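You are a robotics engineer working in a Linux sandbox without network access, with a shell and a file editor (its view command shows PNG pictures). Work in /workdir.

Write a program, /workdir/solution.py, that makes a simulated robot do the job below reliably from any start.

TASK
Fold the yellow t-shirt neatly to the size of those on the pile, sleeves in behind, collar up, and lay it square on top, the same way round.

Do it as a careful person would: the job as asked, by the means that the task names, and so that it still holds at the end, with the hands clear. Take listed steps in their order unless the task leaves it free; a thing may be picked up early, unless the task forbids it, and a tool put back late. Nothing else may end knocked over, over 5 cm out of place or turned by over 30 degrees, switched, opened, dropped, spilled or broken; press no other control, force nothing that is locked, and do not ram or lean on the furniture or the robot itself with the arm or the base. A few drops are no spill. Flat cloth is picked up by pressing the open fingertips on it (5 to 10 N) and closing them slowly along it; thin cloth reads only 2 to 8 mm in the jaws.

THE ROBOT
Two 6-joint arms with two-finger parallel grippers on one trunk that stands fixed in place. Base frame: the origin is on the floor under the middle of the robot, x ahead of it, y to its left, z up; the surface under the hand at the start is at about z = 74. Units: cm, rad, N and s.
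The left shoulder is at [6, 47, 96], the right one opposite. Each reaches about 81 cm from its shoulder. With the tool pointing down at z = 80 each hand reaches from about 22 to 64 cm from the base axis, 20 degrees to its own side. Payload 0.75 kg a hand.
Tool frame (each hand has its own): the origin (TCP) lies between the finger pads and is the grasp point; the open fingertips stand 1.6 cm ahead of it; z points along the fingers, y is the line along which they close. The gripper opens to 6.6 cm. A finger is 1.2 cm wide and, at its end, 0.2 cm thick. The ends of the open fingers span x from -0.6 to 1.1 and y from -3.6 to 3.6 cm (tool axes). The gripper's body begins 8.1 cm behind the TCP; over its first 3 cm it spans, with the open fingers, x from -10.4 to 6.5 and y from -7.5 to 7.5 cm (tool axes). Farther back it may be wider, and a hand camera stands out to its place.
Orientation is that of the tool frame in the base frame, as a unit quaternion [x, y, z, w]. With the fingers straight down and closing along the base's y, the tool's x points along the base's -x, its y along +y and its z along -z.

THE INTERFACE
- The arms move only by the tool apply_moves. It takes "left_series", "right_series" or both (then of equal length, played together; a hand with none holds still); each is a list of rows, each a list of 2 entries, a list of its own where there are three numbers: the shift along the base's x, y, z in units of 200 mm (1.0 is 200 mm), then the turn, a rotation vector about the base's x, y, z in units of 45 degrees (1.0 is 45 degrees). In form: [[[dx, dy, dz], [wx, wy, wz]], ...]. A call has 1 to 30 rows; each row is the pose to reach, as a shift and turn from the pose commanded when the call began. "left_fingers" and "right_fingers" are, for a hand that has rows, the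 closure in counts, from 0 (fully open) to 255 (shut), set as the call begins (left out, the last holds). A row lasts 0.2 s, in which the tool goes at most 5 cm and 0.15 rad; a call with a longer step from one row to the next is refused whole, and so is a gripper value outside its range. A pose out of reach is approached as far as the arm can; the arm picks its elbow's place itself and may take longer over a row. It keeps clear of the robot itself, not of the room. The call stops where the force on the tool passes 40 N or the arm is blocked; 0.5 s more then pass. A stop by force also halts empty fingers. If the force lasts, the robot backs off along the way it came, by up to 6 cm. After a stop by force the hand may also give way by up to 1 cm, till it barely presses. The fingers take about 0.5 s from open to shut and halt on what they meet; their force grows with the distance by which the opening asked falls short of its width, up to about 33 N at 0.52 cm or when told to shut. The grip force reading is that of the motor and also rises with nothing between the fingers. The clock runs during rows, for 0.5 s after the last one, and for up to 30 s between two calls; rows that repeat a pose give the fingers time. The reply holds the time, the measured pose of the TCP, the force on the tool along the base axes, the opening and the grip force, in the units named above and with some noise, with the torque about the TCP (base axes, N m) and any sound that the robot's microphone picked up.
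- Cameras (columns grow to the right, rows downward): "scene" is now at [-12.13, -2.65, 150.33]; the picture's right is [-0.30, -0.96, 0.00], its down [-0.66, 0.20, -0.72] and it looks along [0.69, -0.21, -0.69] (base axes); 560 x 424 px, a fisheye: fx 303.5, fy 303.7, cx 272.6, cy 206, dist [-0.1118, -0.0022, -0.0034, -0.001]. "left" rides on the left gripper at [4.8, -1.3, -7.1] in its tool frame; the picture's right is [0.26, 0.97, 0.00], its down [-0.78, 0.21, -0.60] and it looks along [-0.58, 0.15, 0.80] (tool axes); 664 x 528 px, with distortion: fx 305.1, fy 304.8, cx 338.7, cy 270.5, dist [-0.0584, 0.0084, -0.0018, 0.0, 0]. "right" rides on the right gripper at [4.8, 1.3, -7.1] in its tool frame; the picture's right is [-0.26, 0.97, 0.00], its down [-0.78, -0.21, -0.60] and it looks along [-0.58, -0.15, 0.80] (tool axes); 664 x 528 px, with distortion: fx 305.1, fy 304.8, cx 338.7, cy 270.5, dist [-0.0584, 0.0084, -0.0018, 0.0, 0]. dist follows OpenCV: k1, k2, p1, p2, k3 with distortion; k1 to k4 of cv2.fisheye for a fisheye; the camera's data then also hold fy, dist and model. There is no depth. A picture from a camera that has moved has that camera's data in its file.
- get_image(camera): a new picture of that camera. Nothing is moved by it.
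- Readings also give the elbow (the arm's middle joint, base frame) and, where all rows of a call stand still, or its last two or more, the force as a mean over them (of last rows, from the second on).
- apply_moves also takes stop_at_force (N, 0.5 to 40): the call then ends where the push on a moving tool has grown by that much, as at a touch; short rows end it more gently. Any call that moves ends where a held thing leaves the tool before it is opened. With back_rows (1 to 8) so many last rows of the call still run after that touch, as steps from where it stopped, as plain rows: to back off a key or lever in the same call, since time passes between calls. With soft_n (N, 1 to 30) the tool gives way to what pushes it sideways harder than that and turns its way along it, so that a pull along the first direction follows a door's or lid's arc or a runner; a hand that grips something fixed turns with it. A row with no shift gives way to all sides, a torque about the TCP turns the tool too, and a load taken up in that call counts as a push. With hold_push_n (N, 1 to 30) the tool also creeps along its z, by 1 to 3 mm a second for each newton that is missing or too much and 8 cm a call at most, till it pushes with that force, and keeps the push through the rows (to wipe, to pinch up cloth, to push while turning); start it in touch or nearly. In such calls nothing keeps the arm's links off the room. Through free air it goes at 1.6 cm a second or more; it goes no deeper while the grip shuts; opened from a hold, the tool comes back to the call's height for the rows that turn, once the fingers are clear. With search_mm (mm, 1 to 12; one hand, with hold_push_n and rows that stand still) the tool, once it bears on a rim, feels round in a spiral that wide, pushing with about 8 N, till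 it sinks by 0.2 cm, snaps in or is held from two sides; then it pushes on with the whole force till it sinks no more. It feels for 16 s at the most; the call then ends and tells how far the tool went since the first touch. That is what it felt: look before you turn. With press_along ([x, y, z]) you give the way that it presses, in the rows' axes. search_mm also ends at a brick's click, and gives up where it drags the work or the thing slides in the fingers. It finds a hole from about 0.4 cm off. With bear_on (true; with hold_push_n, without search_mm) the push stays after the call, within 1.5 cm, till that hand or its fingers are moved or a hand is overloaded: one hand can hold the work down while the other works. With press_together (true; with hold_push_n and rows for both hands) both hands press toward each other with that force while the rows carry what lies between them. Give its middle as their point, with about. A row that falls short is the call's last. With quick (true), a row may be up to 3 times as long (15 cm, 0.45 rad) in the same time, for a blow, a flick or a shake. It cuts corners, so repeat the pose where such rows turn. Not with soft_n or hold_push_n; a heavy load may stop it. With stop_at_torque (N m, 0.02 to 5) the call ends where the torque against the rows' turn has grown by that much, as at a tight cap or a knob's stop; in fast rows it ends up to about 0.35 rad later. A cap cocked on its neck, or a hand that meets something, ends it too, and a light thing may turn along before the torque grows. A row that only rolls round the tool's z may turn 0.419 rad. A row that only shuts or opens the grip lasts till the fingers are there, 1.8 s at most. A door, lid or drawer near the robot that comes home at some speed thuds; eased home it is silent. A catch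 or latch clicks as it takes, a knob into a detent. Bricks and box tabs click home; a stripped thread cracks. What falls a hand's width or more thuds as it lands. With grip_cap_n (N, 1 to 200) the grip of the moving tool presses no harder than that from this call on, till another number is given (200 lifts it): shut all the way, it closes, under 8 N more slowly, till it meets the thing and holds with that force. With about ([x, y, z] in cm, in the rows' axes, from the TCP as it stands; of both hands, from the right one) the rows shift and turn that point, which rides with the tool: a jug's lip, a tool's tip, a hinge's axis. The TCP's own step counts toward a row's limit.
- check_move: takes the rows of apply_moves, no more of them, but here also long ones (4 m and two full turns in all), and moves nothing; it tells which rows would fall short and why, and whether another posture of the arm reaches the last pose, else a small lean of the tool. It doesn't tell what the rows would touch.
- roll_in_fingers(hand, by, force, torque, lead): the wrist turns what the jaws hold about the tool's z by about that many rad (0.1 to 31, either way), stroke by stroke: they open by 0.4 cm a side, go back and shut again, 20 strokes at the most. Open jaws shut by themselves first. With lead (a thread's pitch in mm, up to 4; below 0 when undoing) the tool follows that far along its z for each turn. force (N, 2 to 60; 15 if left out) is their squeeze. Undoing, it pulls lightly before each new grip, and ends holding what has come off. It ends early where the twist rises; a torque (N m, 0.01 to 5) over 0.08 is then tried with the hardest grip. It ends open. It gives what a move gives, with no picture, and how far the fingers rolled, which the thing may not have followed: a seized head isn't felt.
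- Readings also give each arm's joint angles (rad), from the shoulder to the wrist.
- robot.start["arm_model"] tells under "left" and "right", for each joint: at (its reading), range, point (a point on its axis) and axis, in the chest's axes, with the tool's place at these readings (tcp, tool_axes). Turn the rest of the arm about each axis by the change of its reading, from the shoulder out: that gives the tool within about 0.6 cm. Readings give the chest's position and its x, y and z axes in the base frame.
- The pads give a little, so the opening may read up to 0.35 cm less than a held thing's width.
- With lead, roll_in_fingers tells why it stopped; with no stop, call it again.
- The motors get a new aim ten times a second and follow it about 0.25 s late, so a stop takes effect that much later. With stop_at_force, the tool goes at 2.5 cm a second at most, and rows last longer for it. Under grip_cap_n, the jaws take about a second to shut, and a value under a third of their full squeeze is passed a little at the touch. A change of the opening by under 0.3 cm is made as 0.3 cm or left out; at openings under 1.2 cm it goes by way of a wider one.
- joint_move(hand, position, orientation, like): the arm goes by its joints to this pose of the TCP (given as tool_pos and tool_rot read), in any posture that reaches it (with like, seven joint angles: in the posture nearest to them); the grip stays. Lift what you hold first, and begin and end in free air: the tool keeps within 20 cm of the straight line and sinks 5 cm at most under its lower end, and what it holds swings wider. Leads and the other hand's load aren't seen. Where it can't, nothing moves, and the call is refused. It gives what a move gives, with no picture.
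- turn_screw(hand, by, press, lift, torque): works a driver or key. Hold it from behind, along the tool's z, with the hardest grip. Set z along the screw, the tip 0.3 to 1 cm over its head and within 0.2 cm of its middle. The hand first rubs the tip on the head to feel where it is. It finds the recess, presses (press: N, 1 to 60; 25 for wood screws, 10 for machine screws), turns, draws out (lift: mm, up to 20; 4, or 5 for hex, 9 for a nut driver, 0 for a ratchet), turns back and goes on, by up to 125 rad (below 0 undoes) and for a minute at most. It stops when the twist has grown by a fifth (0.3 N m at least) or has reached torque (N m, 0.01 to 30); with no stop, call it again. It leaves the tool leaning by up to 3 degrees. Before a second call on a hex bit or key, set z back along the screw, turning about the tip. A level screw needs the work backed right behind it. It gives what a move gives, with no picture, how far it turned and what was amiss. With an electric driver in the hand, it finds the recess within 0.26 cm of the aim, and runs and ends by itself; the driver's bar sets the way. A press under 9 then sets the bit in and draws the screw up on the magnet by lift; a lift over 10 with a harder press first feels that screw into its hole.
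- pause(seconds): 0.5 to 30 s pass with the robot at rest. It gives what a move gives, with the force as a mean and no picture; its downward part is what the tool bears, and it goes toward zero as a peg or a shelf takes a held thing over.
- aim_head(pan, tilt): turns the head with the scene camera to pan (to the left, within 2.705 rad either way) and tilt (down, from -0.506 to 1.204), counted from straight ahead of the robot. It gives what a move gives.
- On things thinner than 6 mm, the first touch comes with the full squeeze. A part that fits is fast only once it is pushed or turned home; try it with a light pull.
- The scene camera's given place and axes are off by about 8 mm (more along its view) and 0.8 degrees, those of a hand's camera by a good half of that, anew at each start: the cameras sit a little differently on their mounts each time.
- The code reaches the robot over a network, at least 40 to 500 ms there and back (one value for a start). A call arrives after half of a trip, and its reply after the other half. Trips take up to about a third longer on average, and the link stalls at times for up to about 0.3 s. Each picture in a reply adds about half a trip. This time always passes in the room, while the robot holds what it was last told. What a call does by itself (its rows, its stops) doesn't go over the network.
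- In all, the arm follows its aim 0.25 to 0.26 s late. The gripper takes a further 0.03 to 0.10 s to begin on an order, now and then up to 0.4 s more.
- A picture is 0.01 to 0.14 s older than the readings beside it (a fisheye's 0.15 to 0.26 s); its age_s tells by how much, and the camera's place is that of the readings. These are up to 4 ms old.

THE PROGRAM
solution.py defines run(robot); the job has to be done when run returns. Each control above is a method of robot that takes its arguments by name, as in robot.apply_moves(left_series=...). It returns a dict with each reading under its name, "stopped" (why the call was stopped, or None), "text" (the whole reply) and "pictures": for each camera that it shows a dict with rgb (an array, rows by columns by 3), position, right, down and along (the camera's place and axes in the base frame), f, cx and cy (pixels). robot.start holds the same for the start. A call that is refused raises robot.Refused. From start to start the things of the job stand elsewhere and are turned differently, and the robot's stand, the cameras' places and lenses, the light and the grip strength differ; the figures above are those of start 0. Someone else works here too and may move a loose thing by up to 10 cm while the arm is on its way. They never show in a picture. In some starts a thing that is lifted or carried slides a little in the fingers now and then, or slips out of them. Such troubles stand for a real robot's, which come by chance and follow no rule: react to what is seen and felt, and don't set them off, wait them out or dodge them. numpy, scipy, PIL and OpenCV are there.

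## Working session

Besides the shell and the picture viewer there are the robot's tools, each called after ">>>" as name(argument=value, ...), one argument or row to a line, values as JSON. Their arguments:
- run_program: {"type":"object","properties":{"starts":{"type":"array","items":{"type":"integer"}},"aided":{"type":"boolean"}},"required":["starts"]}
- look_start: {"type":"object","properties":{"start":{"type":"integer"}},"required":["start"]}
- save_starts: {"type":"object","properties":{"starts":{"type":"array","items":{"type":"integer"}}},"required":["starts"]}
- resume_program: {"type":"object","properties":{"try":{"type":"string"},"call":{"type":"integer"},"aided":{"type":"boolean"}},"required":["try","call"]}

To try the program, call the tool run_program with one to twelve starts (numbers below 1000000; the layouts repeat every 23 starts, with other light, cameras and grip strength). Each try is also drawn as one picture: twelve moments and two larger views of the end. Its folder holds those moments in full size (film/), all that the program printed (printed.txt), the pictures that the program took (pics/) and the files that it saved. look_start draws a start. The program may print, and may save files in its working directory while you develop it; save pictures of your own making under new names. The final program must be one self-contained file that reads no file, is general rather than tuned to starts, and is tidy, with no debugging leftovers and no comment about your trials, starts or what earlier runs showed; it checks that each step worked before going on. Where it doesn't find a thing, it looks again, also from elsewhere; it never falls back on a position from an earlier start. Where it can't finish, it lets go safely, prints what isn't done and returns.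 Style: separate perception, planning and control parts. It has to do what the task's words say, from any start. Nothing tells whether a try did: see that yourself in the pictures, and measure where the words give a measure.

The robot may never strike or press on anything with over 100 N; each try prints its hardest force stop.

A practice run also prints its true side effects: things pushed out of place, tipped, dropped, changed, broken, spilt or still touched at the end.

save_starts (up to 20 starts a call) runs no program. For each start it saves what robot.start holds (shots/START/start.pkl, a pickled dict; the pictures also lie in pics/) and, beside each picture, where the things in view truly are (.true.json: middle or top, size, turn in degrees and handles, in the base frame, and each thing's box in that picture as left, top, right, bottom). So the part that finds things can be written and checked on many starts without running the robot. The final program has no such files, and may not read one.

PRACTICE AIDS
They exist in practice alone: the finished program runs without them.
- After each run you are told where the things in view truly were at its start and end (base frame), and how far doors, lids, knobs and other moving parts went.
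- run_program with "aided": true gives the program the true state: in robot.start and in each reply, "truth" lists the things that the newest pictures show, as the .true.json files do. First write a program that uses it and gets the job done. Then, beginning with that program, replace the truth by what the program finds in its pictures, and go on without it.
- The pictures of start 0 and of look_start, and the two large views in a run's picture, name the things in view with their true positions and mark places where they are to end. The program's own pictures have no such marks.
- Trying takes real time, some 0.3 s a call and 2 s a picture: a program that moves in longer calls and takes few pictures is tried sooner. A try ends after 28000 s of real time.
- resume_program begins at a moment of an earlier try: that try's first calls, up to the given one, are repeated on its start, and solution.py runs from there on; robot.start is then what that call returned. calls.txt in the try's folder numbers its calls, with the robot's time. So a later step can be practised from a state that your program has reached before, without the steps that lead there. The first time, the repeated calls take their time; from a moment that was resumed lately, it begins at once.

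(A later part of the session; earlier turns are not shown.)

>>> run_program(
  starts=[21,44,67,1,9,11,7,8,90,22,14,5],
  aided=true,
)

```text
start 21: the program ran to its end; ended at 190 s after 134 calls; force stops 0; side effects: none; picture: runs/028_start21/film.png
truly, at the start (base frame, cm): yellow t-shirt middle [45.6, 4.0, 74.2], its own corners (two of the hem, then the upper outer ends) [[25.1, -11.1, 74.2], [25.1, 19.1, 74.3], [55.7, 27.0, 74.3], [55.7, -19.0, 74.3]], the middle of its top edge [63.6, 4.0, 74.2], 100% lying open; folded yellow t-shirt middle [35.4, -27.4, 77.0], turned -100.0 degrees; folded yellow t-shirt middle [35.7, -28.2, 75.0], turned -103.0 degrees
truly, at the end (base frame, cm): yellow t-shirt middle [35.6, -27.0, 79.5], its own corners (two of the hem, then the upper outer ends) [[40.7, -20.5, 78.2], [42.2, -32.6, 78.9], [43.7, -26.3, 78.2], [41.1, -22.5, 78.5]], the middle of its top edge [46.4, -28.0, 77.8], 32% lying open; folded yellow t-shirt middle [36.0, -27.9, 77.0], turned -92.0 degrees; folded yellow t-shirt middle [36.9, -27.2, 75.0], turned -94.0 degrees

start 44: the program ran to its end; ended at 246 s after 134 calls; force stops 0; side effects: none; picture: runs/028_start44/film.png
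truly, at the start (base frame, cm): yellow t-shirt middle [45.6, 4.0, 74.2], its own corners (two of the hem, then the upper outer ends) [[25.1, -11.1, 74.2], [25.1, 19.1, 74.3], [55.7, 27.0, 74.3], [55.7, -19.0, 74.3]], the middle of its top edge [63.6, 4.0, 74.2], 100% lying open; folded yellow t-shirt middle [35.4, -27.4, 77.0], turned -100.0 degrees; folded yellow t-shirt middle [35.7, -28.2, 75.0], turned -103.0 degrees
truly, at the end (base frame, cm): yellow t-shirt middle [34.4, -27.9, 79.4], its own corners (two of the hem, then the upper outer ends) [[40.7, -25.5, 78.7], [40.1, -31.6, 78.9], [41.6, -26.0, 78.8], [39.6, -29.5, 78.4]], the middle of its top edge [44.7, -28.5, 78.2], 31% lying open; folded yellow t-shirt middle [35.2, -27.2, 77.0], turned -94.0 degrees; folded yellow t-shirt middle [36.2, -26.6, 75.0], turned -97.0 degrees

start 67: the program ran to its end; ended at 303 s after 165 calls; force stops 1, the hardest at 40 N; side effects: none; picture: runs/028_start67/film.png
truly, at the start (base frame, cm): yellow t-shirt middle [45.6, 4.0, 74.2], its own corners (two of the hem, then the upper outer ends) [[25.1, -11.1, 74.2], [25.1, 19.1, 74.3], [55.7, 27.0, 74.3], [55.7, -19.0, 74.3]], the middle of its top edge [63.6, 4.0, 74.2], 100% lying open; folded yellow t-shirt middle [35.4, -27.4, 77.0], turned -100.0 degrees; folded yellow t-shirt middle [35.7, -28.2, 75.0], turned -103.0 degrees
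truly, at the end (base frame, cm): yellow t-shirt middle [34.2, -27.5, 79.5], its own corners (two of the hem, then the upper outer ends) [[46.6, -23.3, 77.7], [43.6, -36.0, 74.5], [38.5, -25.9, 80.2], [33.6, -26.4, 79.6]], the middle of its top edge [40.0, -26.8, 80.3], 32% lying open; folded yellow t-shirt middle [36.0, -26.0, 77.0], turned -97.0 degrees; folded yellow t-shirt middle [36.7, -25.5, 75.0], turned -99.0 degrees

start 1: the program ran to its end; ended at 257 s after 130 calls; force stops 1, the hardest at 40 N; side effects: none; picture: runs/028_start1/film.png
truly, at the start (base frame, cm): yellow t-shirt middle [40.6, -6.0, 74.2], its own corners (two of the hem, then the upper outer ends) [[20.1, -21.1, 74.2], [20.1, 9.1, 74.3], [50.7, 17.0, 74.3], [50.7, -29.0, 74.3]], the middle of its top edge [58.6, -6.0, 74.2], 100% lying open; folded yellow t-shirt middle [33.6, -38.9, 77.0], turned -92.0 degrees; folded yellow t-shirt middle [34.1, -39.6, 75.0], turned -95.0 degrees
truly, at the end (base frame, cm): yellow t-shirt middle [32.0, -39.6, 79.4], its own corners (two of the hem, then the upper outer ends) [[40.0, -35.5, 78.3], [36.1, -46.3, 78.5], [38.7, -42.7, 78.2], [38.0, -41.1, 78.3]], the middle of its top edge [42.7, -38.7, 77.8], 32% lying open; folded yellow t-shirt middle [32.4, -38.8, 77.0], turned -94.0 degrees; folded yellow t-shirt middle [33.3, -38.2, 75.0], turned -94.0 degrees

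start 9: the program ran to its end; ended at 263 s after 132 calls; force stops 1, the hardest at 40 N; side effects: none; picture: runs/028_start9/film.png
truly, at the start (base frame, cm): yellow t-shirt middle [45.6, 4.0, 74.2], its own corners (two of the hem, then the upper outer ends) [[25.1, -11.1, 74.2], [25.1, 19.1, 74.3], [55.7, 27.0, 74.3], [55.7, -19.0, 74.3]], the middle of its top edge [63.6, 4.0, 74.2], 100% lying open; folded yellow t-shirt middle [39.4, -30.7, 77.0], turned -120.0 degrees; folded yellow t-shirt middle [39.0, -31.4, 75.0], turned -122.0 degrees
truly, at the end (base frame, cm): yellow t-shirt middle [39.0, -30.8, 79.4], its own corners (two of the hem, then the upper outer ends) [[47.6, -30.6, 78.3], [40.1, -39.0, 78.2], [48.0, -33.7, 78.2], [42.9, -34.3, 78.2]], the middle of its top edge [49.1, -34.2, 77.5], 31% lying open; folded yellow t-shirt middle [39.1, -30.7, 77.0], turned -119.0 degrees; folded yellow t-shirt middle [39.7, -30.3, 75.0], turned -116.0 degrees

start 11: the program ran to its end; ended at 302 s after 166 calls; force stops 0; side effects: none; picture: runs/028_start11/film.png
truly, at the start (base frame, cm): yellow t-shirt middle [40.0, 14.1, 74.2], its own corners (two of the hem, then the upper outer ends) [[18.9, -0.1, 74.2], [20.1, 29.9, 74.3], [51.0, 36.7, 74.3], [49.2, -9.3, 74.3]], the middle of its top edge [58.0, 13.4, 74.2], 100% lying open; folded yellow t-shirt middle [31.2, -26.0, 77.0], turned -78.0 degrees; folded yellow t-shirt middle [31.9, -26.2, 75.0], turned -81.0 degrees
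truly, at the end (base frame, cm): yellow t-shirt middle [31.6, -26.8, 79.5], its own corners (two of the hem, then the upper outer ends) [[37.5, -19.5, 78.8], [38.1, -28.9, 79.1], [38.9, -25.0, 78.7], [36.1, -27.6, 79.6]], the middle of its top edge [41.8, -25.9, 77.9], 31% lying open; folded yellow t-shirt middle [31.6, -26.0, 77.0], turned -80.0 degrees; folded yellow t-shirt middle [32.0, -25.3, 75.0], turned -81.0 degrees

start 7: the program ran to its end; ended at 325 s after 166 calls; force stops 0; side effects: none; picture: runs/028_start7/film.png
truly, at the start (base frame, cm): yellow t-shirt middle [40.6, -1.0, 74.2], its own corners (two of the hem, then the upper outer ends) [[20.1, -16.1, 74.2], [20.1, 14.1, 74.3], [50.7, 22.0, 74.3], [50.7, -24.0, 74.3]], the middle of its top edge [58.6, -1.0, 74.2], 100% lying open; folded yellow t-shirt middle [28.9, -31.0, 77.0], turned -90.0 degrees; folded yellow t-shirt middle [29.5, -31.7, 75.0], turned -93.0 degrees
truly, at the end (base frame, cm): yellow t-shirt middle [28.8, -29.6, 79.6], its own corners (two of the hem, then the upper outer ends) [[36.2, -27.1, 78.6], [34.1, -31.0, 79.0], [35.8, -25.1, 79.5], [36.7, -30.4, 78.2]], the middle of its top edge [39.1, -28.7, 78.1], 28% lying open; folded yellow t-shirt middle [29.3, -29.9, 77.0], turned -87.0 degrees; folded yellow t-shirt middle [30.4, -28.8, 75.0], turned -87.0 degrees

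start 8: the program ran to its end; ended at 338 s after 184 calls; force stops 0; side effects: none; picture: runs/028_start8/film.png
truly, at the start (base frame, cm): yellow t-shirt middle [50.5, 13.2, 74.2], its own corners (two of the hem, then the upper outer ends) [[30.0, -1.9, 74.2], [29.9, 28.2, 74.2], [60.5, 36.3, 74.3], [60.7, -9.8, 74.3]], the middle of its top edge [68.5, 13.3, 74.2], 100% lying open; folded yellow t-shirt middle [49.7, -25.7, 77.0], turned -83.0 degrees; folded yellow t-shirt middle [50.4, -26.0, 75.0], turned -86.0 degrees
truly, at the end (base frame, cm): yellow t-shirt middle [49.1, -24.8, 79.3], its own corners (two of the hem, then the upper outer ends) [[56.5, -24.0, 78.2], [54.8, -31.9, 78.8], [56.5, -26.1, 78.2], [55.9, -24.2, 79.7]], the middle of its top edge [58.9, -20.1, 77.3], 32% lying open; folded yellow t-shirt middle [48.9, -25.2, 77.0], turned -80.0 degrees; folded yellow t-shirt middle [49.2, -25.5, 75.0], turned -83.0 degrees

start 90: the program ran to its end; ended at 223 s after 119 calls; force stops 0; side effects: none; picture: runs/028_start90/film.png
truly, at the start (base frame, cm): yellow t-shirt middle [45.6, 4.0, 74.2], its own corners (two of the hem, then the upper outer ends) [[25.1, -11.1, 74.2], [25.1, 19.1, 74.3], [55.7, 27.0, 74.3], [55.7, -19.0, 74.3]], the middle of its top edge [63.6, 4.0, 74.2], 100% lying open; folded yellow t-shirt middle [35.4, -27.4, 77.0], turned -100.0 degrees; folded yellow t-shirt middle [35.7, -28.2, 75.0], turned -103.0 degrees
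truly, at the end (base frame, cm): yellow t-shirt middle [33.1, -27.3, 79.5], its own corners (two of the hem, then the upper outer ends) [[36.9, -18.5, 78.2], [34.8, -29.1, 78.9], [42.8, -27.2, 78.2], [37.8, -28.8, 78.4]], the middle of its top edge [45.3, -29.4, 77.3], 34% lying open; folded yellow t-shirt middle [35.9, -26.6, 75.0], turned -98.0 degrees

start 22: the program ran to its end; ended at 258 s after 127 calls; force stops 0; side effects: none; picture: runs/028_start22/film.png
truly, at the start (base frame, cm): yellow t-shirt middle [50.6, -11.0, 74.2], its own corners (two of the hem, then the upper outer ends) [[30.1, -26.1, 74.2], [30.1, 4.1, 74.3], [60.7, 12.0, 74.3], [60.7, -34.0, 74.3]], the middle of its top edge [68.6, -11.0, 74.2], 100% lying open; folded yellow t-shirt middle [49.2, -47.7, 77.0], turned -78.0 degrees; folded yellow t-shirt middle [49.9, -47.9, 75.0], turned -80.0 degrees
truly, at the end (base frame, cm): yellow t-shirt middle [46.6, -48.0, 79.3], its own corners (two of the hem, then the upper outer ends) [[53.3, -45.7, 78.4], [53.2, -51.5, 78.9], [53.5, -43.3, 78.5], [52.8, -47.9, 79.0]], the middle of its top edge [56.8, -44.3, 78.2], 31% lying open; folded yellow t-shirt middle [47.4, -46.8, 77.0], turned -80.0 degrees; folded yellow t-shirt middle [47.7, -45.1, 75.0], turned -77.0 degrees

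start 14: the program ran to its end; ended at 209 s after 118 calls; force stops 0; side effects: none; picture: runs/028_start14/film.png
truly, at the start (base frame, cm): yellow t-shirt middle [43.6, 1.4, 74.2], its own corners (two of the hem, then the upper outer ends) [[23.4, -14.1, 74.2], [22.8, 16.0, 74.2], [53.2, 24.6, 74.3], [54.2, -21.4, 74.3]], the middle of its top edge [61.6, 1.8, 74.2], 100% lying open; folded yellow t-shirt middle [37.9, -38.7, 77.0], turned -100.0 degrees; folded yellow t-shirt middle [38.2, -39.5, 75.0], turned -103.0 degrees
truly, at the end (base frame, cm): yellow t-shirt middle [36.4, -38.2, 79.6], its own corners (two of the hem, then the upper outer ends) [[41.3, -36.9, 79.3], [39.8, -42.7, 78.6], [44.7, -36.3, 78.6], [43.6, -41.5, 78.2]], the middle of its top edge [47.0, -39.2, 77.6], 30% lying open; folded yellow t-shirt middle [36.8, -37.0, 77.0], turned -97.0 degrees; folded yellow t-shirt middle [37.5, -36.8, 75.0], turned -98.0 degrees

start 5: the program ran to its end; ended at 314 s after 151 calls; force stops 0; side effects: none; picture: runs/028_start5/film.png
truly, at the start (base frame, cm): yellow t-shirt middle [45.6, 9.0, 74.2], its own corners (two of the hem, then the upper outer ends) [[25.1, -6.1, 74.2], [25.1, 24.1, 74.3], [55.7, 32.0, 74.3], [55.7, -14.0, 74.3]], the middle of its top edge [63.6, 9.0, 74.2], 100% lying open; folded yellow t-shirt middle [39.4, -26.5, 77.0], turned -60.0 degrees; folded yellow t-shirt middle [40.1, -26.8, 75.0], turned -63.0 degrees
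truly, at the end (base frame, cm): yellow t-shirt middle [37.8, -26.6, 79.1], its own corners (two of the hem, then the upper outer ends) [[43.7, -20.8, 79.2], [47.6, -30.3, 78.5], [44.2, -24.2, 78.5], [39.1, -18.0, 78.2]], the middle of its top edge [47.1, -21.0, 78.0], 34% lying open; folded yellow t-shirt middle [38.7, -26.8, 77.0], turned -63.0 degrees; folded yellow t-shirt middle [39.0, -26.6, 75.0], turned -63.0 degrees
```

```bash
cd /workdir; wc -l src/*.py; cat src/a_head.py src/b_see.py
```

```text
   98 src/a_head.py
  246 src/b_see.py
  230 src/c_plan.py
  254 src/d_control.py
  131 src/e_job.py
  959 total
"""Folds a t-shirt that lies on its front and lays it on a pile of folded ones.

The shirt is turned face up by its hem. Each side is then pinched up along its
crease, so that side and sleeve hang free and are laid under; with the first
side the shirt is also swung round to the pile's way. The strip is picked up
across its middle, which folds it in half, and laid on the pile. As that takes
both hands, the pile is slid into their reach first and back to its place last.

Lengths are in cm and angles in degrees, in the base frame.
"""
import itertools

import cv2
import numpy as np
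from scipy import ndimage, optimize
from scipy.spatial.transform import Rotation as Rot

HANDS = ('left', 'right')
SIDE = {'left': 1, 'right': -1}
TABLE = 74.15
TIP = 1.6
OPEN = 6.6
DOWN = Rot.from_quat([0, 1, 0, 0])


class Trouble(Exception):
    """A step did not work."""


def unit(deg):
    return np.array([np.cos(np.radians(deg)), np.sin(np.radians(deg))])


def bearing(v):
    return np.degrees(np.arctan2(v[1], v[0]))


def wrap(deg):
    return (deg + 180) % 360 - 180


def xyz(xy, z):
    return np.array([xy[0], xy[1], z], float)


class Frame:
    """Axes in the table's plane: u runs towards the collar, v to the left of it."""

    def __init__(self, origin, heading):
        self.origin, self.heading = np.array(origin, float), float(heading)
        self.u = unit(heading)
        self.v = np.array([-self.u[1], self.u[0]])

    def at(self, u, v=0.0):
        return self.origin + np.multiply.outer(u, self.u) + np.multiply.outer(v, self.v)

    def local(self, points):
        return (np.asarray(points) - self.origin) @ np.array([self.u, self.v]).T

    def moved(self, u=0.0, v=0.0, turn=0.0):
        return Frame(self.at(u, v), self.heading + turn)

    def offset(self, other):
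        """The u, v and turn that lead to the other frame."""
        return np.r_[self.local(other.origin), wrap(other.heading - self.heading)]


class Pose:
    """The point between the fingertips. The fingers close along unit(yaw + 90) and point down, tilted towards lean."""

    def __init__(self, p, yaw, lean=(0, 0)):
        self.p, self.yaw, self.lean = np.array(p, float), float(yaw), np.array(lean, float)
        tilt = np.hypot(*self.lean) + 1e-9
        self.along = xyz(np.sin(np.radians(tilt)) * self.lean / tilt, -np.cos(np.radians(tilt)))
        self.tcp = self.p - TIP * self.along

    @staticmethod
    def lean_towards(way):
        return np.degrees(np.arctan2(np.hypot(way[0], way[1]), -way[2])) * unit(bearing(way))

    @classmethod
    def of_tool(cls, tcp, rotation):
        along = rotation.apply([0, 0, 1])
        unturned = cls(tcp + TIP * along, 0, cls.lean_towards(along))
        return cls(unturned.p, -np.degrees((unturned.rotation.inv() * rotation).as_rotvec()[2]), unturned.lean)

    @property
    def rotation(self):
        return Rot.from_rotvec(np.radians([self.lean[1], -self.lean[0], 0])) * Rot.from_rotvec([0, 0, np.radians(self.yaw)]) * DOWN

    def moved(self, xy=(0, 0), z=0.0):
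        return Pose(self.p + xyz(xy, z), self.yaw, self.lean)

    def at(self, z):
        return Pose(xyz(self.p, z), self.yaw, self.lean)

    def toward(self, other, share):
        return Pose(*(a + (b - a) * share for a, b in ((self.p, other.p), (self.yaw, other.yaw), (self.lean, other.lean))))


# ---------------------------------------------------------------- perception

# Half of the shirt's outline as (u, v), from the hem to the nape; u = 0 joins the collar's tips.
PATTERN = np.array([(-39.2, 0), (-39.2, 15), (-16.6, 15), (-17.4, 19), (-9.1, 23.8), (-2.7, 11.6), (0, 4.8), (-0.9, 2.8), (-1.2, 0)])
LENGTH, HALF_WIDTH = -PATTERN[0, 0], PATTERN[1, 1]
FACE_UP_LENGTH = LENGTH - 0.7
# On the shirt's front: the white part of the print, and half of the dark seam below the collar's band.
PRINT = np.array([-13.8, -0.3])
NECKLINE = np.array([(-6.2, 0), (-5.9, 1.4), (-5.1, 2.9), (-3.8, 4.2), (-2.2, 5.2)])
# Half of a folded shirt's outline, about its middle.
FOLDED = np.array([(-10.4, 0), (-10.1, 4.5), (-9, 7.6), (-7, 8.4), (7, 8.7), (8.9, 4.6), (8.6, 0)])
PILE_HEIGHT = 4.0
# The creases' distance from the middle line (the hem's half is narrower, to lie hidden), and the half fold's from the collar.
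CREASE_AT_COLLAR, CREASE_AT_HEM, HALF_FOLD = 8.3, 6.6, 19.5
CELL = 0.25
GRID_X, GRID_Y = np.arange(14, 80, CELL), np.arange(-68, 50, CELL)


def outline_of(half, spacing=0.5):
    """Evenly spaced points round a symmetric shape."""
    corners = np.vstack([half, half[::-1] * [1, -1]])
    return np.vstack([np.linspace(a, b, int(np.linalg.norm(b - a) / spacing), endpoint=False) for a, b in zip(corners, corners[1:])])


def least_squares(misfit, start, step, **options):
    """Fit with wide central differences, which ride over the grain of a picture."""
    def slopes(x):
        return np.array([(misfit(x + d) - misfit(x - d)) / (2 * step) for d in step * np.eye(len(x))]).T
    return optimize.least_squares(misfit, start, jac=slopes, ftol=1e-4, xtol=1e-4, **options)


class Camera:
    """The head's fisheye, with a correction of its place (cm) and of its axes (a rotation vector)."""

    def __init__(self, picture, correction=np.zeros(6)):
        self.picture = picture
        self.place = np.array(picture['position']) + correction[:3]
        self.axes = Rot.from_rotvec(correction[3:]).apply([picture[k] for k in ('right', 'down', 'along')])

    def pixel(self, points):
        p, k = self.picture, self.picture['dist']
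        x, y, z = np.moveaxis((points - self.place) @ self.axes.T, -1, 0)
        r = np.hypot(x, y) + 1e-9
        t = np.arctan2(r, z)
        t = t * (1 + k[0] * t ** 2 + k[1] * t ** 4 + k[2] * t ** 6 + k[3] * t ** 8)
        return np.stack([p['f'] * x / r * t + p['cx'], p['fy'] * y / r * t + p['cy']], -1)

    def colours(self, pixels):
        pixels = pixels.astype(np.float32)
        return cv2.remap(self.picture['rgb'].astype(np.float32), pixels[..., 0], pixels[..., 1], cv2.INTER_LINEAR)


def find_fingertip(camera, pose):
    """The pixel at which the dark, shut fingers end, or None."""
    tip, root = camera.pixel(np.array([pose.p, pose.p - 3 * pose.along]))
    axes = Frame(tip, bearing(tip - root))
    u, v = np.meshgrid(np.arange(-22, 20, 0.25), np.arange(-22, 22, 0.25), indexing='ij')
    light = cv2.GaussianBlur(camera.colours(axes.at(u, v)).max(-1), (0, 0), 2)
    black, ground = np.percentile(light, 2), np.percentile(light[u > 8], 20)
    labels, count = ndimage.label(light < (black + ground) / 2)
    if not count or black > 0.6 * ground:
        return None
    finger = labels == 1 + np.bincount(labels[labels > 0] - 1).argmax()
    end = u[finger].max()
    return axes.at(end, v[finger & (u > end - 3)].mean()) if end < u.max() else None


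def fit_calibration(sightings, upright):
    """The camera's correction and each arm's joint offsets, from where the fingertips were seen.

    A sighting is (hand, picture, the tip's place as read, its shift for each joint, pixel). With the hand
    upright the offsets hardly move the tip; upright gives each hand's shift for each joint there.
    """
    spread = np.r_[0.9, 0.4, 0.8, np.radians([0.45, 0.45, 0.45]), np.radians([2, 1.2, 1.2, 4, 1.5, 1] * 2)]

    def unpack(x):
        x = x * spread
        return x[:6], {'left': x[6:12], 'right': x[12:]}

    def misses(x):
        correction, offsets = unpack(x)
        return np.array([Camera(picture, correction).pixel(tip + shifts @ offsets[hand]) - pixel for hand, picture, tip, shifts, pixel in sightings])

    def misfit(x):
        return np.r_[misses(x).ravel() / 0.6, np.ravel([upright[h] @ offsets for h, offsets in unpack(x)[1].items()]) / 0.3, x]

    x = least_squares(misfit, np.zeros(18), 0.05, loss='soft_l1', f_scale=2).x
    if np.median(np.linalg.norm(misses(x), axis=1)) > 2:
        raise Trouble('the camera does not show the fingertips where they should be')
    return unpack(x)


class TopView:
    """What a picture shows in the plane at height z: yellow cloth, and where the robot hides the view."""

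    def __init__(self, camera, z=TABLE + 0.4):
        self.camera, self.z = camera, z
        self.xy = np.stack(np.meshgrid(GRID_X, GRID_Y, indexing='ij'), -1)
        pixels = camera.pixel(np.dstack([self.xy, np.full(self.xy.shape[:2], z)]))
        self.rgb = cv2.GaussianBlur(camera.colours(pixels), (0, 0), 0.8)
        warmth, light = self.rgb[..., 0] - self.rgb[..., 2], self.rgb.sum(-1) + 1
        yellow, table = warmth > 0.2 * light + 10, warmth < -0.06 * light
        if yellow.sum() * CELL ** 2 < 50 or not table.any():
            raise Trouble('no yellow cloth is in view')
        self.yellow = warmth > (np.median(warmth[yellow]) + np.median(warmth[table])) / 2
        cloth = ndimage.binary_fill_holes(ndimage.binary_opening(self.yellow, iterations=2))
        dark = ~cloth & (light < 0.55 * np.median(light[table])) & (warmth > -0.07 * light)
        self.hidden = ndimage.binary_dilation(ndimage.binary_opening(dark, iterations=2), iterations=4)
        self.cloth = cloth
        inside, outside = (cv2.distanceTransform(np.uint8(mask), cv2.DIST_L2, cv2.DIST_MASK_PRECISE) for mask in (cloth, ~cloth))
        self.depth = cv2.GaussianBlur(np.where(cloth, inside - 0.5, 0.5 - outside) * CELL, (0, 0), 1)

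    def sample(self, field, points):
        cells = np.moveaxis((points - [GRID_X[0], GRID_Y[0]]) / CELL, -1, 0)
        return ndimage.map_coordinates(field, cells, output=float, order=1, mode='nearest')

    def new_cloth(self, earlier):
        """The area (cm2) of cloth that lies where the earlier view showed bare table."""
        return np.sum(self.cloth & (earlier.depth < -1) & ~earlier.hidden) * CELL ** 2

    def palest_spot(self, about, radius):
        """The middle of the print's white part, or None if the cloth there is plain."""
        near = (np.linalg.norm(self.xy - about, axis=-1) < radius) & (self.depth > 1.5)
        paleness = cv2.GaussianBlur(self.rgb[..., 2] / (self.rgb[..., 0] + 1), (0, 0), 1.5)
        if not near.any() or paleness[near].max() < 1.4 * np.median(paleness[near]):
            return None
        return self.xy[near & (paleness > (np.median(paleness[near]) + paleness[near].max()) / 2)].mean(0)

    def fit(self, frame, outline):
        """The frame moved so that the outline lies on the cloth's edge, and the share of it that does."""
        for reach in (2.0, 0.5):
            seen = outline[self.sample(self.hidden, frame.at(*outline.T)) < 0.5]
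            if len(seen) < 0.3 * len(outline):
                return frame, 0.0

            def misfit(x):
                return np.r_[self.sample(self.depth, frame.moved(*x).at(*seen.T)), 0.05 * x]

            frame = frame.moved(*least_squares(misfit, np.zeros(3), 0.1, loss='cauchy', f_scale=reach).x)
        return frame, np.mean(np.abs(self.sample(self.depth, frame.at(*seen.T))) < 0.8)

    def edge(self, starts, direction, reach=30.0):
        """Median distance from the starts to the cloth's edge that way; nan if the edge is hidden."""
        steps = np.arange(0, reach, 0.1)
        lines = starts[:, None] + steps[:, None] * direction
        first = (self.sample(self.depth, lines) < 0).argmax(1)
        valid = (first > 0) & (self.sample(self.hidden, lines[np.arange(len(lines)), first]) < 0.5)
        return float(np.median(steps[first[valid]])) if valid.any() else np.nan

    def search(self, polygon, headings, near=None):
        """The frame in which the polygon covers most cloth and least bare table, with little cloth just round it."""
        votes = np.where(self.cloth, 1, np.where(self.hidden, 0, -1))[::4, ::4].astype(np.float32)
        middle = (polygon.max(0) + polygon.min(0)) / 2
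        size, best = int(np.linalg.norm(polygon - middle, axis=1).max()) + 3, (-np.inf, None)
        for heading in headings:
            stamp = np.zeros((2 * size + 1, 2 * size + 1), np.float32)
            cv2.fillPoly(stamp, [np.int32(np.round(Frame((size, size), heading).at(*(polygon - middle).T)[:, ::-1]))], 1)
            stamp = 2 * stamp - cv2.dilate(stamp, np.ones((5, 5)))
            score = cv2.filter2D(votes, -1, stamp, borderType=cv2.BORDER_CONSTANT) / np.abs(stamp).sum()
            if near is not None:
                score[np.linalg.norm(self.xy[::4, ::4] - near, axis=-1) > 14] = -1
            i, j = np.unravel_index(score.argmax(), score.shape)
            if score[i, j] > best[0]:
                best = (score[i, j], Frame(self.xy[4 * i, 4 * j], heading).moved(*-middle))
        return best[1]


def find_shirt(view, headings, creases=(), length=LENGTH):
    """Frame of a shirt of this length whose sides (1 left, -1 right) are folded under at these creases."""
    outline = outline_of(PATTERN)
    shape = np.maximum(outline, [-length, -np.inf])
    for side in creases:
        shape[:, 1] = side * np.minimum(side * shape[:, 1], np.interp(shape[:, 0], [-LENGTH, 0], [CREASE_AT_HEM + 0.3, CREASE_AT_COLLAR + 0.3]))
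    sleeves = (np.abs(shape[:, 1]) > 11) & (shape[:, 0] > -19)
    frame, share = view.fit(view.search(shape, headings), shape[~sleeves] if length < LENGTH and not creases else shape)
    if share < 0.4:
        raise Trouble('the shirt does not lie as it should')
    return frame


def find_collar(view, shirt):
    """The frame of a face-up shirt, made true at the collar by the print, the neckline and the nape."""
    spot = view.palest_spot(shirt.at(*PRINT), 10)
    if spot is None:
        raise Trouble('the shirt does not lie face up')
    seam, nape = np.vstack([NECKLINE[:0:-1] * [1, -1], NECKLINE]), outline_of(PATTERN)
    chest = seam + 1.1 * (seam - [0.5, 0]) / np.linalg.norm(seam - [0.5, 0], axis=1)[:, None]
    nape = nape[nape[:, 0] > -1.3]
    frames = [Frame(spot, shirt.heading + swing).moved(more - PRINT[0] - 3, -PRINT[1], turn).moved(3)
              for swing in np.arange(-33, 34, 1.0) for more in np.arange(-2.4, 1.3, 0.3) for turn in (-7, 0, 7)]
    points = np.array([frame.at(*np.vstack([seam, chest, nape]).T) for frame in frames])
    light = view.sample(view.rgb[..., 0], points[:, :2 * len(seam)]) + 1
    contrast = np.clip(1 - light[:, :len(seam)] / light[:, len(seam):], -0.1, 0.13).mean(1)
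    miss = np.minimum(np.abs(view.sample(view.depth, points[:, 2 * len(seam):])), 1.2).mean(1)
    best = np.argmax(contrast - 0.08 * miss)
    if contrast[best] < 0.04:
        raise Trouble('the collar does not show')
    return frames[best]


def edge_near(view, starts, direction, expected, leeway=4.0):
    """How far the cloth reaches from the starts that way; what is expected if its edge is hidden or astray."""
    distance = view.edge(starts, direction)
    return distance if abs(distance - expected) < leeway else expected


def find_hem_corner(view, shirt, side, inside, length):
    """The shirt's axes at a corner of the hem, true at this distance inside the side's edge."""
    v = edge_near(view, shirt.at(np.linspace(4, 9, 6) - length), side * shirt.v, HALF_WIDTH, 3)
    u = edge_near(view, shirt.at(12 - length, side * (v - inside) + np.linspace(-1.2, 1.2, 5)), -shirt.u, 12, 8)
    return shirt.moved(12 - length - u, side * v)


def find_strip(view, headings):
    """Frame of the shirt with both sides folded under, midway between the edges of its upper half."""
    strip = find_shirt(view, headings, (1, -1), FACE_UP_LENGTH)
    middles = []
    for u in (-7, -HALF_FOLD):
        left, right = (edge_near(view, strip.at(u + np.linspace(-2.5, 2.5, 7)), side * strip.v, CREASE_AT_COLLAR) for side in (1, -1))
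        middles.append(strip.at(u, (left - right) / 2))
    strip = Frame(middles[0], bearing(middles[0] - middles[1]))
    return strip.moved(edge_near(view, strip.at(0, np.linspace(-2.5, 2.5, 7)), strip.u, 6) - PATTERN[-1, 0])


def find_pile(view, outline, near=None):
    """Frame of the pile. Without a last known one, its collar is at the end away from the print."""
    if near is not None:
        frame, share = view.fit(view.search(outline, near.heading + np.arange(-18, 19, 6), near.origin), outline)
    else:
        frame = view.search(outline, range(0, 180, 6))
        marks = (np.abs(frame.local(view.xy)).max(-1) < 7) & view.cloth
        paleness = view.rgb[..., 2][marks] / view.rgb[..., 0][marks]
        way = bearing(frame.origin - view.xy[marks][paleness > np.percentile(paleness, 98)].mean(0))
        frame, share = view.fit(frame.moved(turn=90 * np.round(wrap(way - frame.heading) / 90)), outline)
    if share < 0.5:
        raise Trouble('the pile is not in view')
    return frame


def outline_about(view, frame):
    """The outline of the cloth round the frame's origin, in that frame."""
    ways = np.array([unit(angle) for angle in range(0, 360, 3)])
    outline = ways * [[view.edge(frame.origin[None], frame.at(*way) - frame.origin)] for way in ways]
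    return outline[~np.isnan(outline[:, 0])]
```

```bash
cd /workdir; cat src/c_plan.py
```

```text
# ---------------------------------------------------------------- planning

MOUNT_EDGE, MOUNT_TOP = 17.4, 83.3      # the plate that carries the arms
TILT_ALLOWED = 0


def tour_for_calibration():
    """Pairs of poses that show the shut fingers' ends, from nearly upright to nearly level."""
    stops = (((40, 20, 98), (0, -30)), ((35, 25, 83), (-30, -5)), ((52, 25, 83), (-10, -15)), ((40, 12, 85), (0, -65)))
    return [{h: Pose(np.multiply(p, (1, s, 1)), -90 * s, np.multiply(lean, (1, s))) for h, s in SIDE.items()} for p, lean in stops]


def parked(yaws):
    return {h: Pose([38, SIDE[h] * 40, 102], yaws[h]) for h in HANDS}


def mount_clearance(pose):
    """How far the gripper's body keeps from the arms' plate."""
    back, side = unit(pose.yaw), unit(pose.yaw + 90)
    corners = pose.p - 9.7 * pose.along + np.array([xyz(a * back + b * side, 0) for a, b in ((2, 7.5), (2, -7.5), (-3, 7.5), (-3, -7.5), (-6.5, 0))])
    corners[:, 2] += (corners[:, :2] - pose.p[:2] + 9.7 * pose.along[:2]) @ pose.along[:2]
    return np.maximum(corners[:, 0] - MOUNT_EDGE, corners[:, 2] - MOUNT_TOP - 1).min()


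def fits_by_mount(arm, pose):
    return mount_clearance(pose) > 0.2 and mount_clearance(arm.as_read(pose)) > 0.4


def grip_pose(arm, xy, yaw, lean=0.0, z=TABLE):
    """The pose nearest to this yaw and lean that is in reach and has both fingertips nearly level."""
    tilts = range(-TILT_ALLOWED, TILT_ALLOWED + 1, 3)
    changes = sorted(itertools.product(range(-25, 26, 5), range(-70, 71, 2), tilts), key=lambda c: 1.2 * abs(c[0]) + abs(c[1]) + 2.5 * abs(c[2]))
    for turn, more, tilt in changes:
        pose = Pose(xyz(xy, z), yaw + turn, Frame((0, 0), yaw + turn).at(lean + more, tilt))
        if abs(lean + more) <= 50 and arm.stretch(pose) <= arm.EASY_STRETCH and fits_by_mount(arm, pose):
            return pose
    raise Trouble(f'the {arm.name} hand cannot reach the cloth')


class Fold:
    """A pinch with both hands, and the way along which they then carry the cloth.

    grips: where to pinch. further: each hand's shift for another try. outward: the way to slide off at the end.
    heading: which way the collar points afterwards. way(grips): pairs of poses and the length of a row.
    """
    opening, force = 5.2, 8.5
    thickness = 0.29        # read in the jaws when all layers are caught


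class DrawOut(Fold):
    """Draws a hem that lies too near the arms' plate out to where it can be pinched."""
    opening, thickness, HEM_AT = 4.5, 0.17, 24.6

    def __init__(self, arms, shirt, hem):
        self.grips = {h: grip_pose(arms[h], shirt.at(11 - LENGTH, SIDE[h] * 11.5), shirt.heading - SIDE[h] * 90) for h in HANDS}
        self.further, self.outward, self.heading = {h: shirt.u for h in HANDS}, 0.3 * shirt.u, shirt.heading
        self.pull = {h: max(0.0, self.HEM_AT - hem[h][0] - 1) * shirt.u for h in HANDS}

    def way(self, grips):
        return [({h: grips[h].moved(share * self.pull[h], 1.2) for h in HANDS}, 1.5) for share in (0.2, 1)]


class TurnOver(Fold):
    """Lifts the shirt by its hem and lays it down on its back, collar to the near left."""
    opening, force, thickness = 3.0, 6, 0.17
    BITE, ASIDE = 1.4, 13
    FIRST, LAST = Frame((27.5, 26), -33), Frame((55.5, -2), -45)
    RISE = (3, 8, 4)

    def __init__(self, arms, shirt, hem, pile):
        self.hem = Frame((hem['left'] + hem['right']) / 2, shirt.heading).moved(self.BITE)
        self.grips = {h: grip_pose(arms[h], hem[h] + self.BITE * shirt.u, shirt.heading - SIDE[h] * 90) for h in HANDS}
        clear = np.array([0, max(0.0, pile.at(*outline_of(FOLDED).T)[:, 1].max() + 13 - self.LAST.origin[1])])
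        self.first, self.last = (Frame(frame.origin + clear, frame.heading) for frame in (self.FIRST, self.LAST))
        self.further, self.outward, self.heading = {h: 0.4 * shirt.u for h in HANDS}, self.last.u, self.last.heading + 180

    def way(self, grips):
        hem, first, last, drop = self.hem, self.first, self.last, LENGTH - 1.5 - self.BITE

        def hands(frame, z, lean=0):
            return {h: Pose(xyz(frame.at(0, SIDE[h] * (self.ASIDE + 0.2)), TABLE + z), frame.heading - SIDE[h] * 90, lean * frame.u) for h in HANDS}

        def laying(short):
            share = short / np.linalg.norm(last.origin - first.origin)
            return Frame(last.origin + (first.origin - last.origin) * share, last.heading + (first.heading - last.heading) * share)

        return [(hands(hem.moved(self.RISE[0]), 4), 2.5), (hands(hem.moved(self.RISE[1]), 20, 10), 3.5),
                (hands(first.moved(self.RISE[2]), drop + 3, 15), 3.5), (hands(first, drop + 3, 15), 2),
                (hands(first.moved(2), drop - 0.5, 10), 2), (hands(laying(drop / 2 + 2), drop / 2), 2.5),
                (hands(laying(5.5), 3.5), 2.5), (hands(last, 1.8), 2)]


def crease_points(collar, hem, side):
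    """Where the left hand (by the collar) and the right one (by the hem's corner) pinch the crease of a side."""
    return {'left': collar.at(-4.7, side * CREASE_AT_COLLAR), 'right': hem.at(3.3, side * (CREASE_AT_HEM - HALF_WIDTH))}


class FirstSide(Fold):
    """Hangs the shirt from its left crease, swings it round and lays it down, collar away, on its side and sleeve."""
    TAUT = 0.4

    def __init__(self, arms, collar, hem):
        points = crease_points(collar, hem, 1)
        along = bearing(points['left'] - points['right']) % 360
        self.grips = {'left': grip_pose(arms['left'], points['left'], along - 180, 8), 'right': grip_pose(arms['right'], points['right'], along)}
        self.further, self.outward, self.heading = {'left': -0.6 * unit(along), 'right': 1.3 * unit(along)}, unit(107), 15

    def way(self, grips):
        line = grips['left'].p[:2] - grips['right'].p[:2]
        crease, span = Frame(grips['left'].p[:2], bearing(line) % 360), np.linalg.norm(line) + self.TAUT
        drop = CREASE_AT_COLLAR + PATTERN[:, 1].max() + 0.2

        def hands(collar_end, heading, z, left_lean=(0, 0), right_lean=(0, 0)):
            axes = Frame(collar_end, heading)
            return {'left': Pose(xyz(axes.origin, TABLE + z), heading - 180, axes.at(*left_lean) - axes.origin),
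                    'right': Pose(xyz(axes.at(-span), TABLE + z), heading, axes.at(*right_lean) - axes.origin)}

        return [({h: grips[h].moved(-0.5 * crease.v, 3) for h in HANDS}, 2.2), (hands(crease.at(0, -7), crease.heading, 17, (-10, 0)), 3),
                (hands((36, 19.5), 125, drop, (-8, 0)), 3), (hands((44, 12), 90, drop), 3), (hands((53, 0), 45, drop, right_lean=(5, 0)), 3),
                (hands((57, -7), 21, drop - 1, right_lean=(8, 0)), 2), (hands((57, -4.5), 20, drop - 4.5, right_lean=(8, 0)), 2),
                (hands((57, 7), 19, 15.5, right_lean=(5, 0)), 2.2), (hands((57, 19.5), 18, 3, right_lean=(3, 12)), 2.2),
                (hands((56.5, 23.5), 17, 1.2, right_lean=(3, 20)), 1.6)]


class SecondSide(Fold):
    """Lifts the right crease across the shirt, which draws the side and sleeve in, and lays it back over them."""
    LIFT = {'left': 13.5, 'right': 9}

    def __init__(self, arms, collar, hem):
        points = crease_points(collar, hem, -1)
        self.grips = {'left': grip_pose(arms['left'], points['left'], collar.heading),
                      'right': grip_pose(arms['right'], points['right'], collar.heading + 180, -6)}
        self.further, self.outward, self.heading = {'left': -0.6 * collar.u, 'right': 1.3 * collar.u}, -collar.v, collar.heading

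    def way(self, grips):
        inward, lift = -self.outward, self.LIFT
        return [({h: grips[h].moved(z=2) for h in HANDS}, 2.2),
                ({h: grips[h].moved((lift[h] + 0.3) * inward, lift[h] + 0.5) for h in HANDS}, 2.2),
                ({h: grips[h].moved((lift[h] / 2 - 0.7) * inward, lift[h] / 2) for h in HANDS}, 1.8),
                ({h: grips[h].moved(0.3 * inward, 0.8) for h in HANDS}, 1.8)]


class OntoPile(Fold):
    """Hangs the strip in half and lays it on the pile from the collar's end."""
    opening, thickness = 5.5, 0.45
    ASIDE, LEAN, BEYOND_GRIP = 5.0, 35, 2.7

    def __init__(self, arms, strip, pile):
        self.middle, self.last = strip.moved(-HALF_FOLD), pile.moved(FOLDED[0, 0] + self.BEYOND_GRIP)
        self.grips = {h: grip_pose(arms[h], self.middle.at(0, SIDE[h] * self.ASIDE), strip.heading - SIDE[h] * 90, self.LEAN, TABLE + 0.3) for h in HANDS}
        self.further, self.outward, self.heading = {h: 0.5 * SIDE[h] * strip.v for h in HANDS}, -pile.u, pile.heading

    def way(self, grips):
        aside = {h: self.middle.local(grips[h].p[:2])[1] + 0.1 * SIDE[h] for h in HANDS}
        first, free = self.last.moved(HALF_FOLD - 0.5), PILE_HEIGHT + HALF_FOLD + 2

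        def hands(frame, z):
            return {h: Pose(xyz(frame.at(0, aside[h]), TABLE + z), frame.heading - SIDE[h] * 90, -SIDE[h] * self.LEAN * frame.v) for h in HANDS}

        return [(hands(self.middle, 3), 2), (hands(self.middle, free - PILE_HEIGHT), 2.5), (hands(first.moved(0, 16), free), 2.5),
                (hands(first, free), 2), (hands(first.moved(-1), free - 4), 1.5),
                (hands(first.moved(-9.5), PILE_HEIGHT + 9.5), 1.8), (hands(self.last, PILE_HEIGHT + 2.2), 1.8)]


class Push:
    """A slide of the pile by two fingertips at the foot of one side: its way, in degrees from the collar's, and the arc."""
    WAYS = (0, 90, 180, -90)
    LEAN, HEIGHT, GYRATION, RUN_UP = 8, TABLE + 0.7, 10.0, 2.0
    MOST = np.array([40, 12, 2.2])

    def __init__(self, pile, way, side, length, drift, bend):
        self.pile, self.way, self.length, self.drift, self.bend = pile, way, length, drift, bend
        self.depth, self.twist = side
        self.aside = -(np.radians(bend) * self.GYRATION ** 2 + 9 * np.sin(np.radians(drift))) / np.cos(np.radians(drift))

    def pile_after(self, travel):
        turn = self.bend * travel
        return Frame(self.pile.origin + travel * unit(self.pile.heading + self.way + self.drift + turn / 2), self.pile.heading + turn)

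    def hand(self, travel, lean=LEAN):
        """The hand's pose when the pile has gone this far; below zero it has not met the pile yet."""
        ahead = self.pile_after(max(travel, 0)).moved(turn=self.way)
        return Pose(xyz(ahead.at(min(travel, 0) - self.depth, np.clip(self.aside, -4.5, 4.5)), self.HEIGHT), ahead.heading + self.twist, lean * ahead.u)

    def strain(self, arm, lean=LEAN):
        """By how much the push asks more than the fingers, the arm or the room give."""
        excess = [abs(self.aside) - 7]
        for pose in (self.hand(-self.RUN_UP, lean), self.hand(self.length, lean)):
            excess += [(arm.stretch(pose) - arm.LONGEST_STRETCH) / 11, 1.5 - mount_clearance(pose), (abs(arm.roll(pose)) - 155) / 5]
        return np.maximum(excess, 0)

    def stroke(self, arm, travel):
        """The hand's poses, leaning as far as they may, which keeps the fingers off the upper shirts."""
        lean = min(range(26, -11, -4), key=lambda lean: self.strain(arm, lean).sum())
        return [self.hand(part, lean) for part in (-self.RUN_UP, *np.linspace(0, travel, 2 + int(travel / 5)))]


def shortfall(pile, goal, slack):
    """How far the pile lies outside the slack about the goal; four degrees count as a centimetre."""
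    return np.maximum(np.abs(goal.offset(pile)) - slack, 0) / [1, 1, 4]


def plan_push(arm, pile, goal, slack, sides):
    """The first of the one or two pushes that bring the pile to the goal most easily."""
    def pushes(x, ways):
        chain = []
        for way, arc in zip(ways, x.reshape(-1, 3) * Push.MOST):
            chain.append(Push(chain[-1].pile_after(chain[-1].length) if chain else pile, way, sides[way], *arc))
        return chain

    def misfit(x, ways):
        chain = pushes(x, ways)
        return np.r_[shortfall(chain[-1].pile_after(chain[-1].length), goal, slack), 0.35 * x,
                     2 * np.concatenate([push.strain(arm) for push in chain])]

    best = (np.inf, None)
    for count in (1, 2):
        for ways in itertools.permutations(Push.WAYS, count):
            effort = 0.15 * count
            if effort >= best[0]:
                break
            ahead = [np.clip((goal.origin - pile.origin) @ unit(pile.heading + way), 1, 39) / Push.MOST[0] for way in ways]
            fit = optimize.least_squares(misfit, np.ravel([(a, 0, 0) for a in ahead]), args=(ways,), bounds=([0, -1, -1] * count, 1),
                                         x_scale=[0.1, 1, 1] * count, ftol=0.01, max_nfev=15)
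            first = pushes(fit.x, ways)[0]
            if fit.cost + effort < best[0] and first.length > 0.3 and first.strain(arm).max() < 0.5:
                best = (fit.cost + effort, first)
    return best[1]
```

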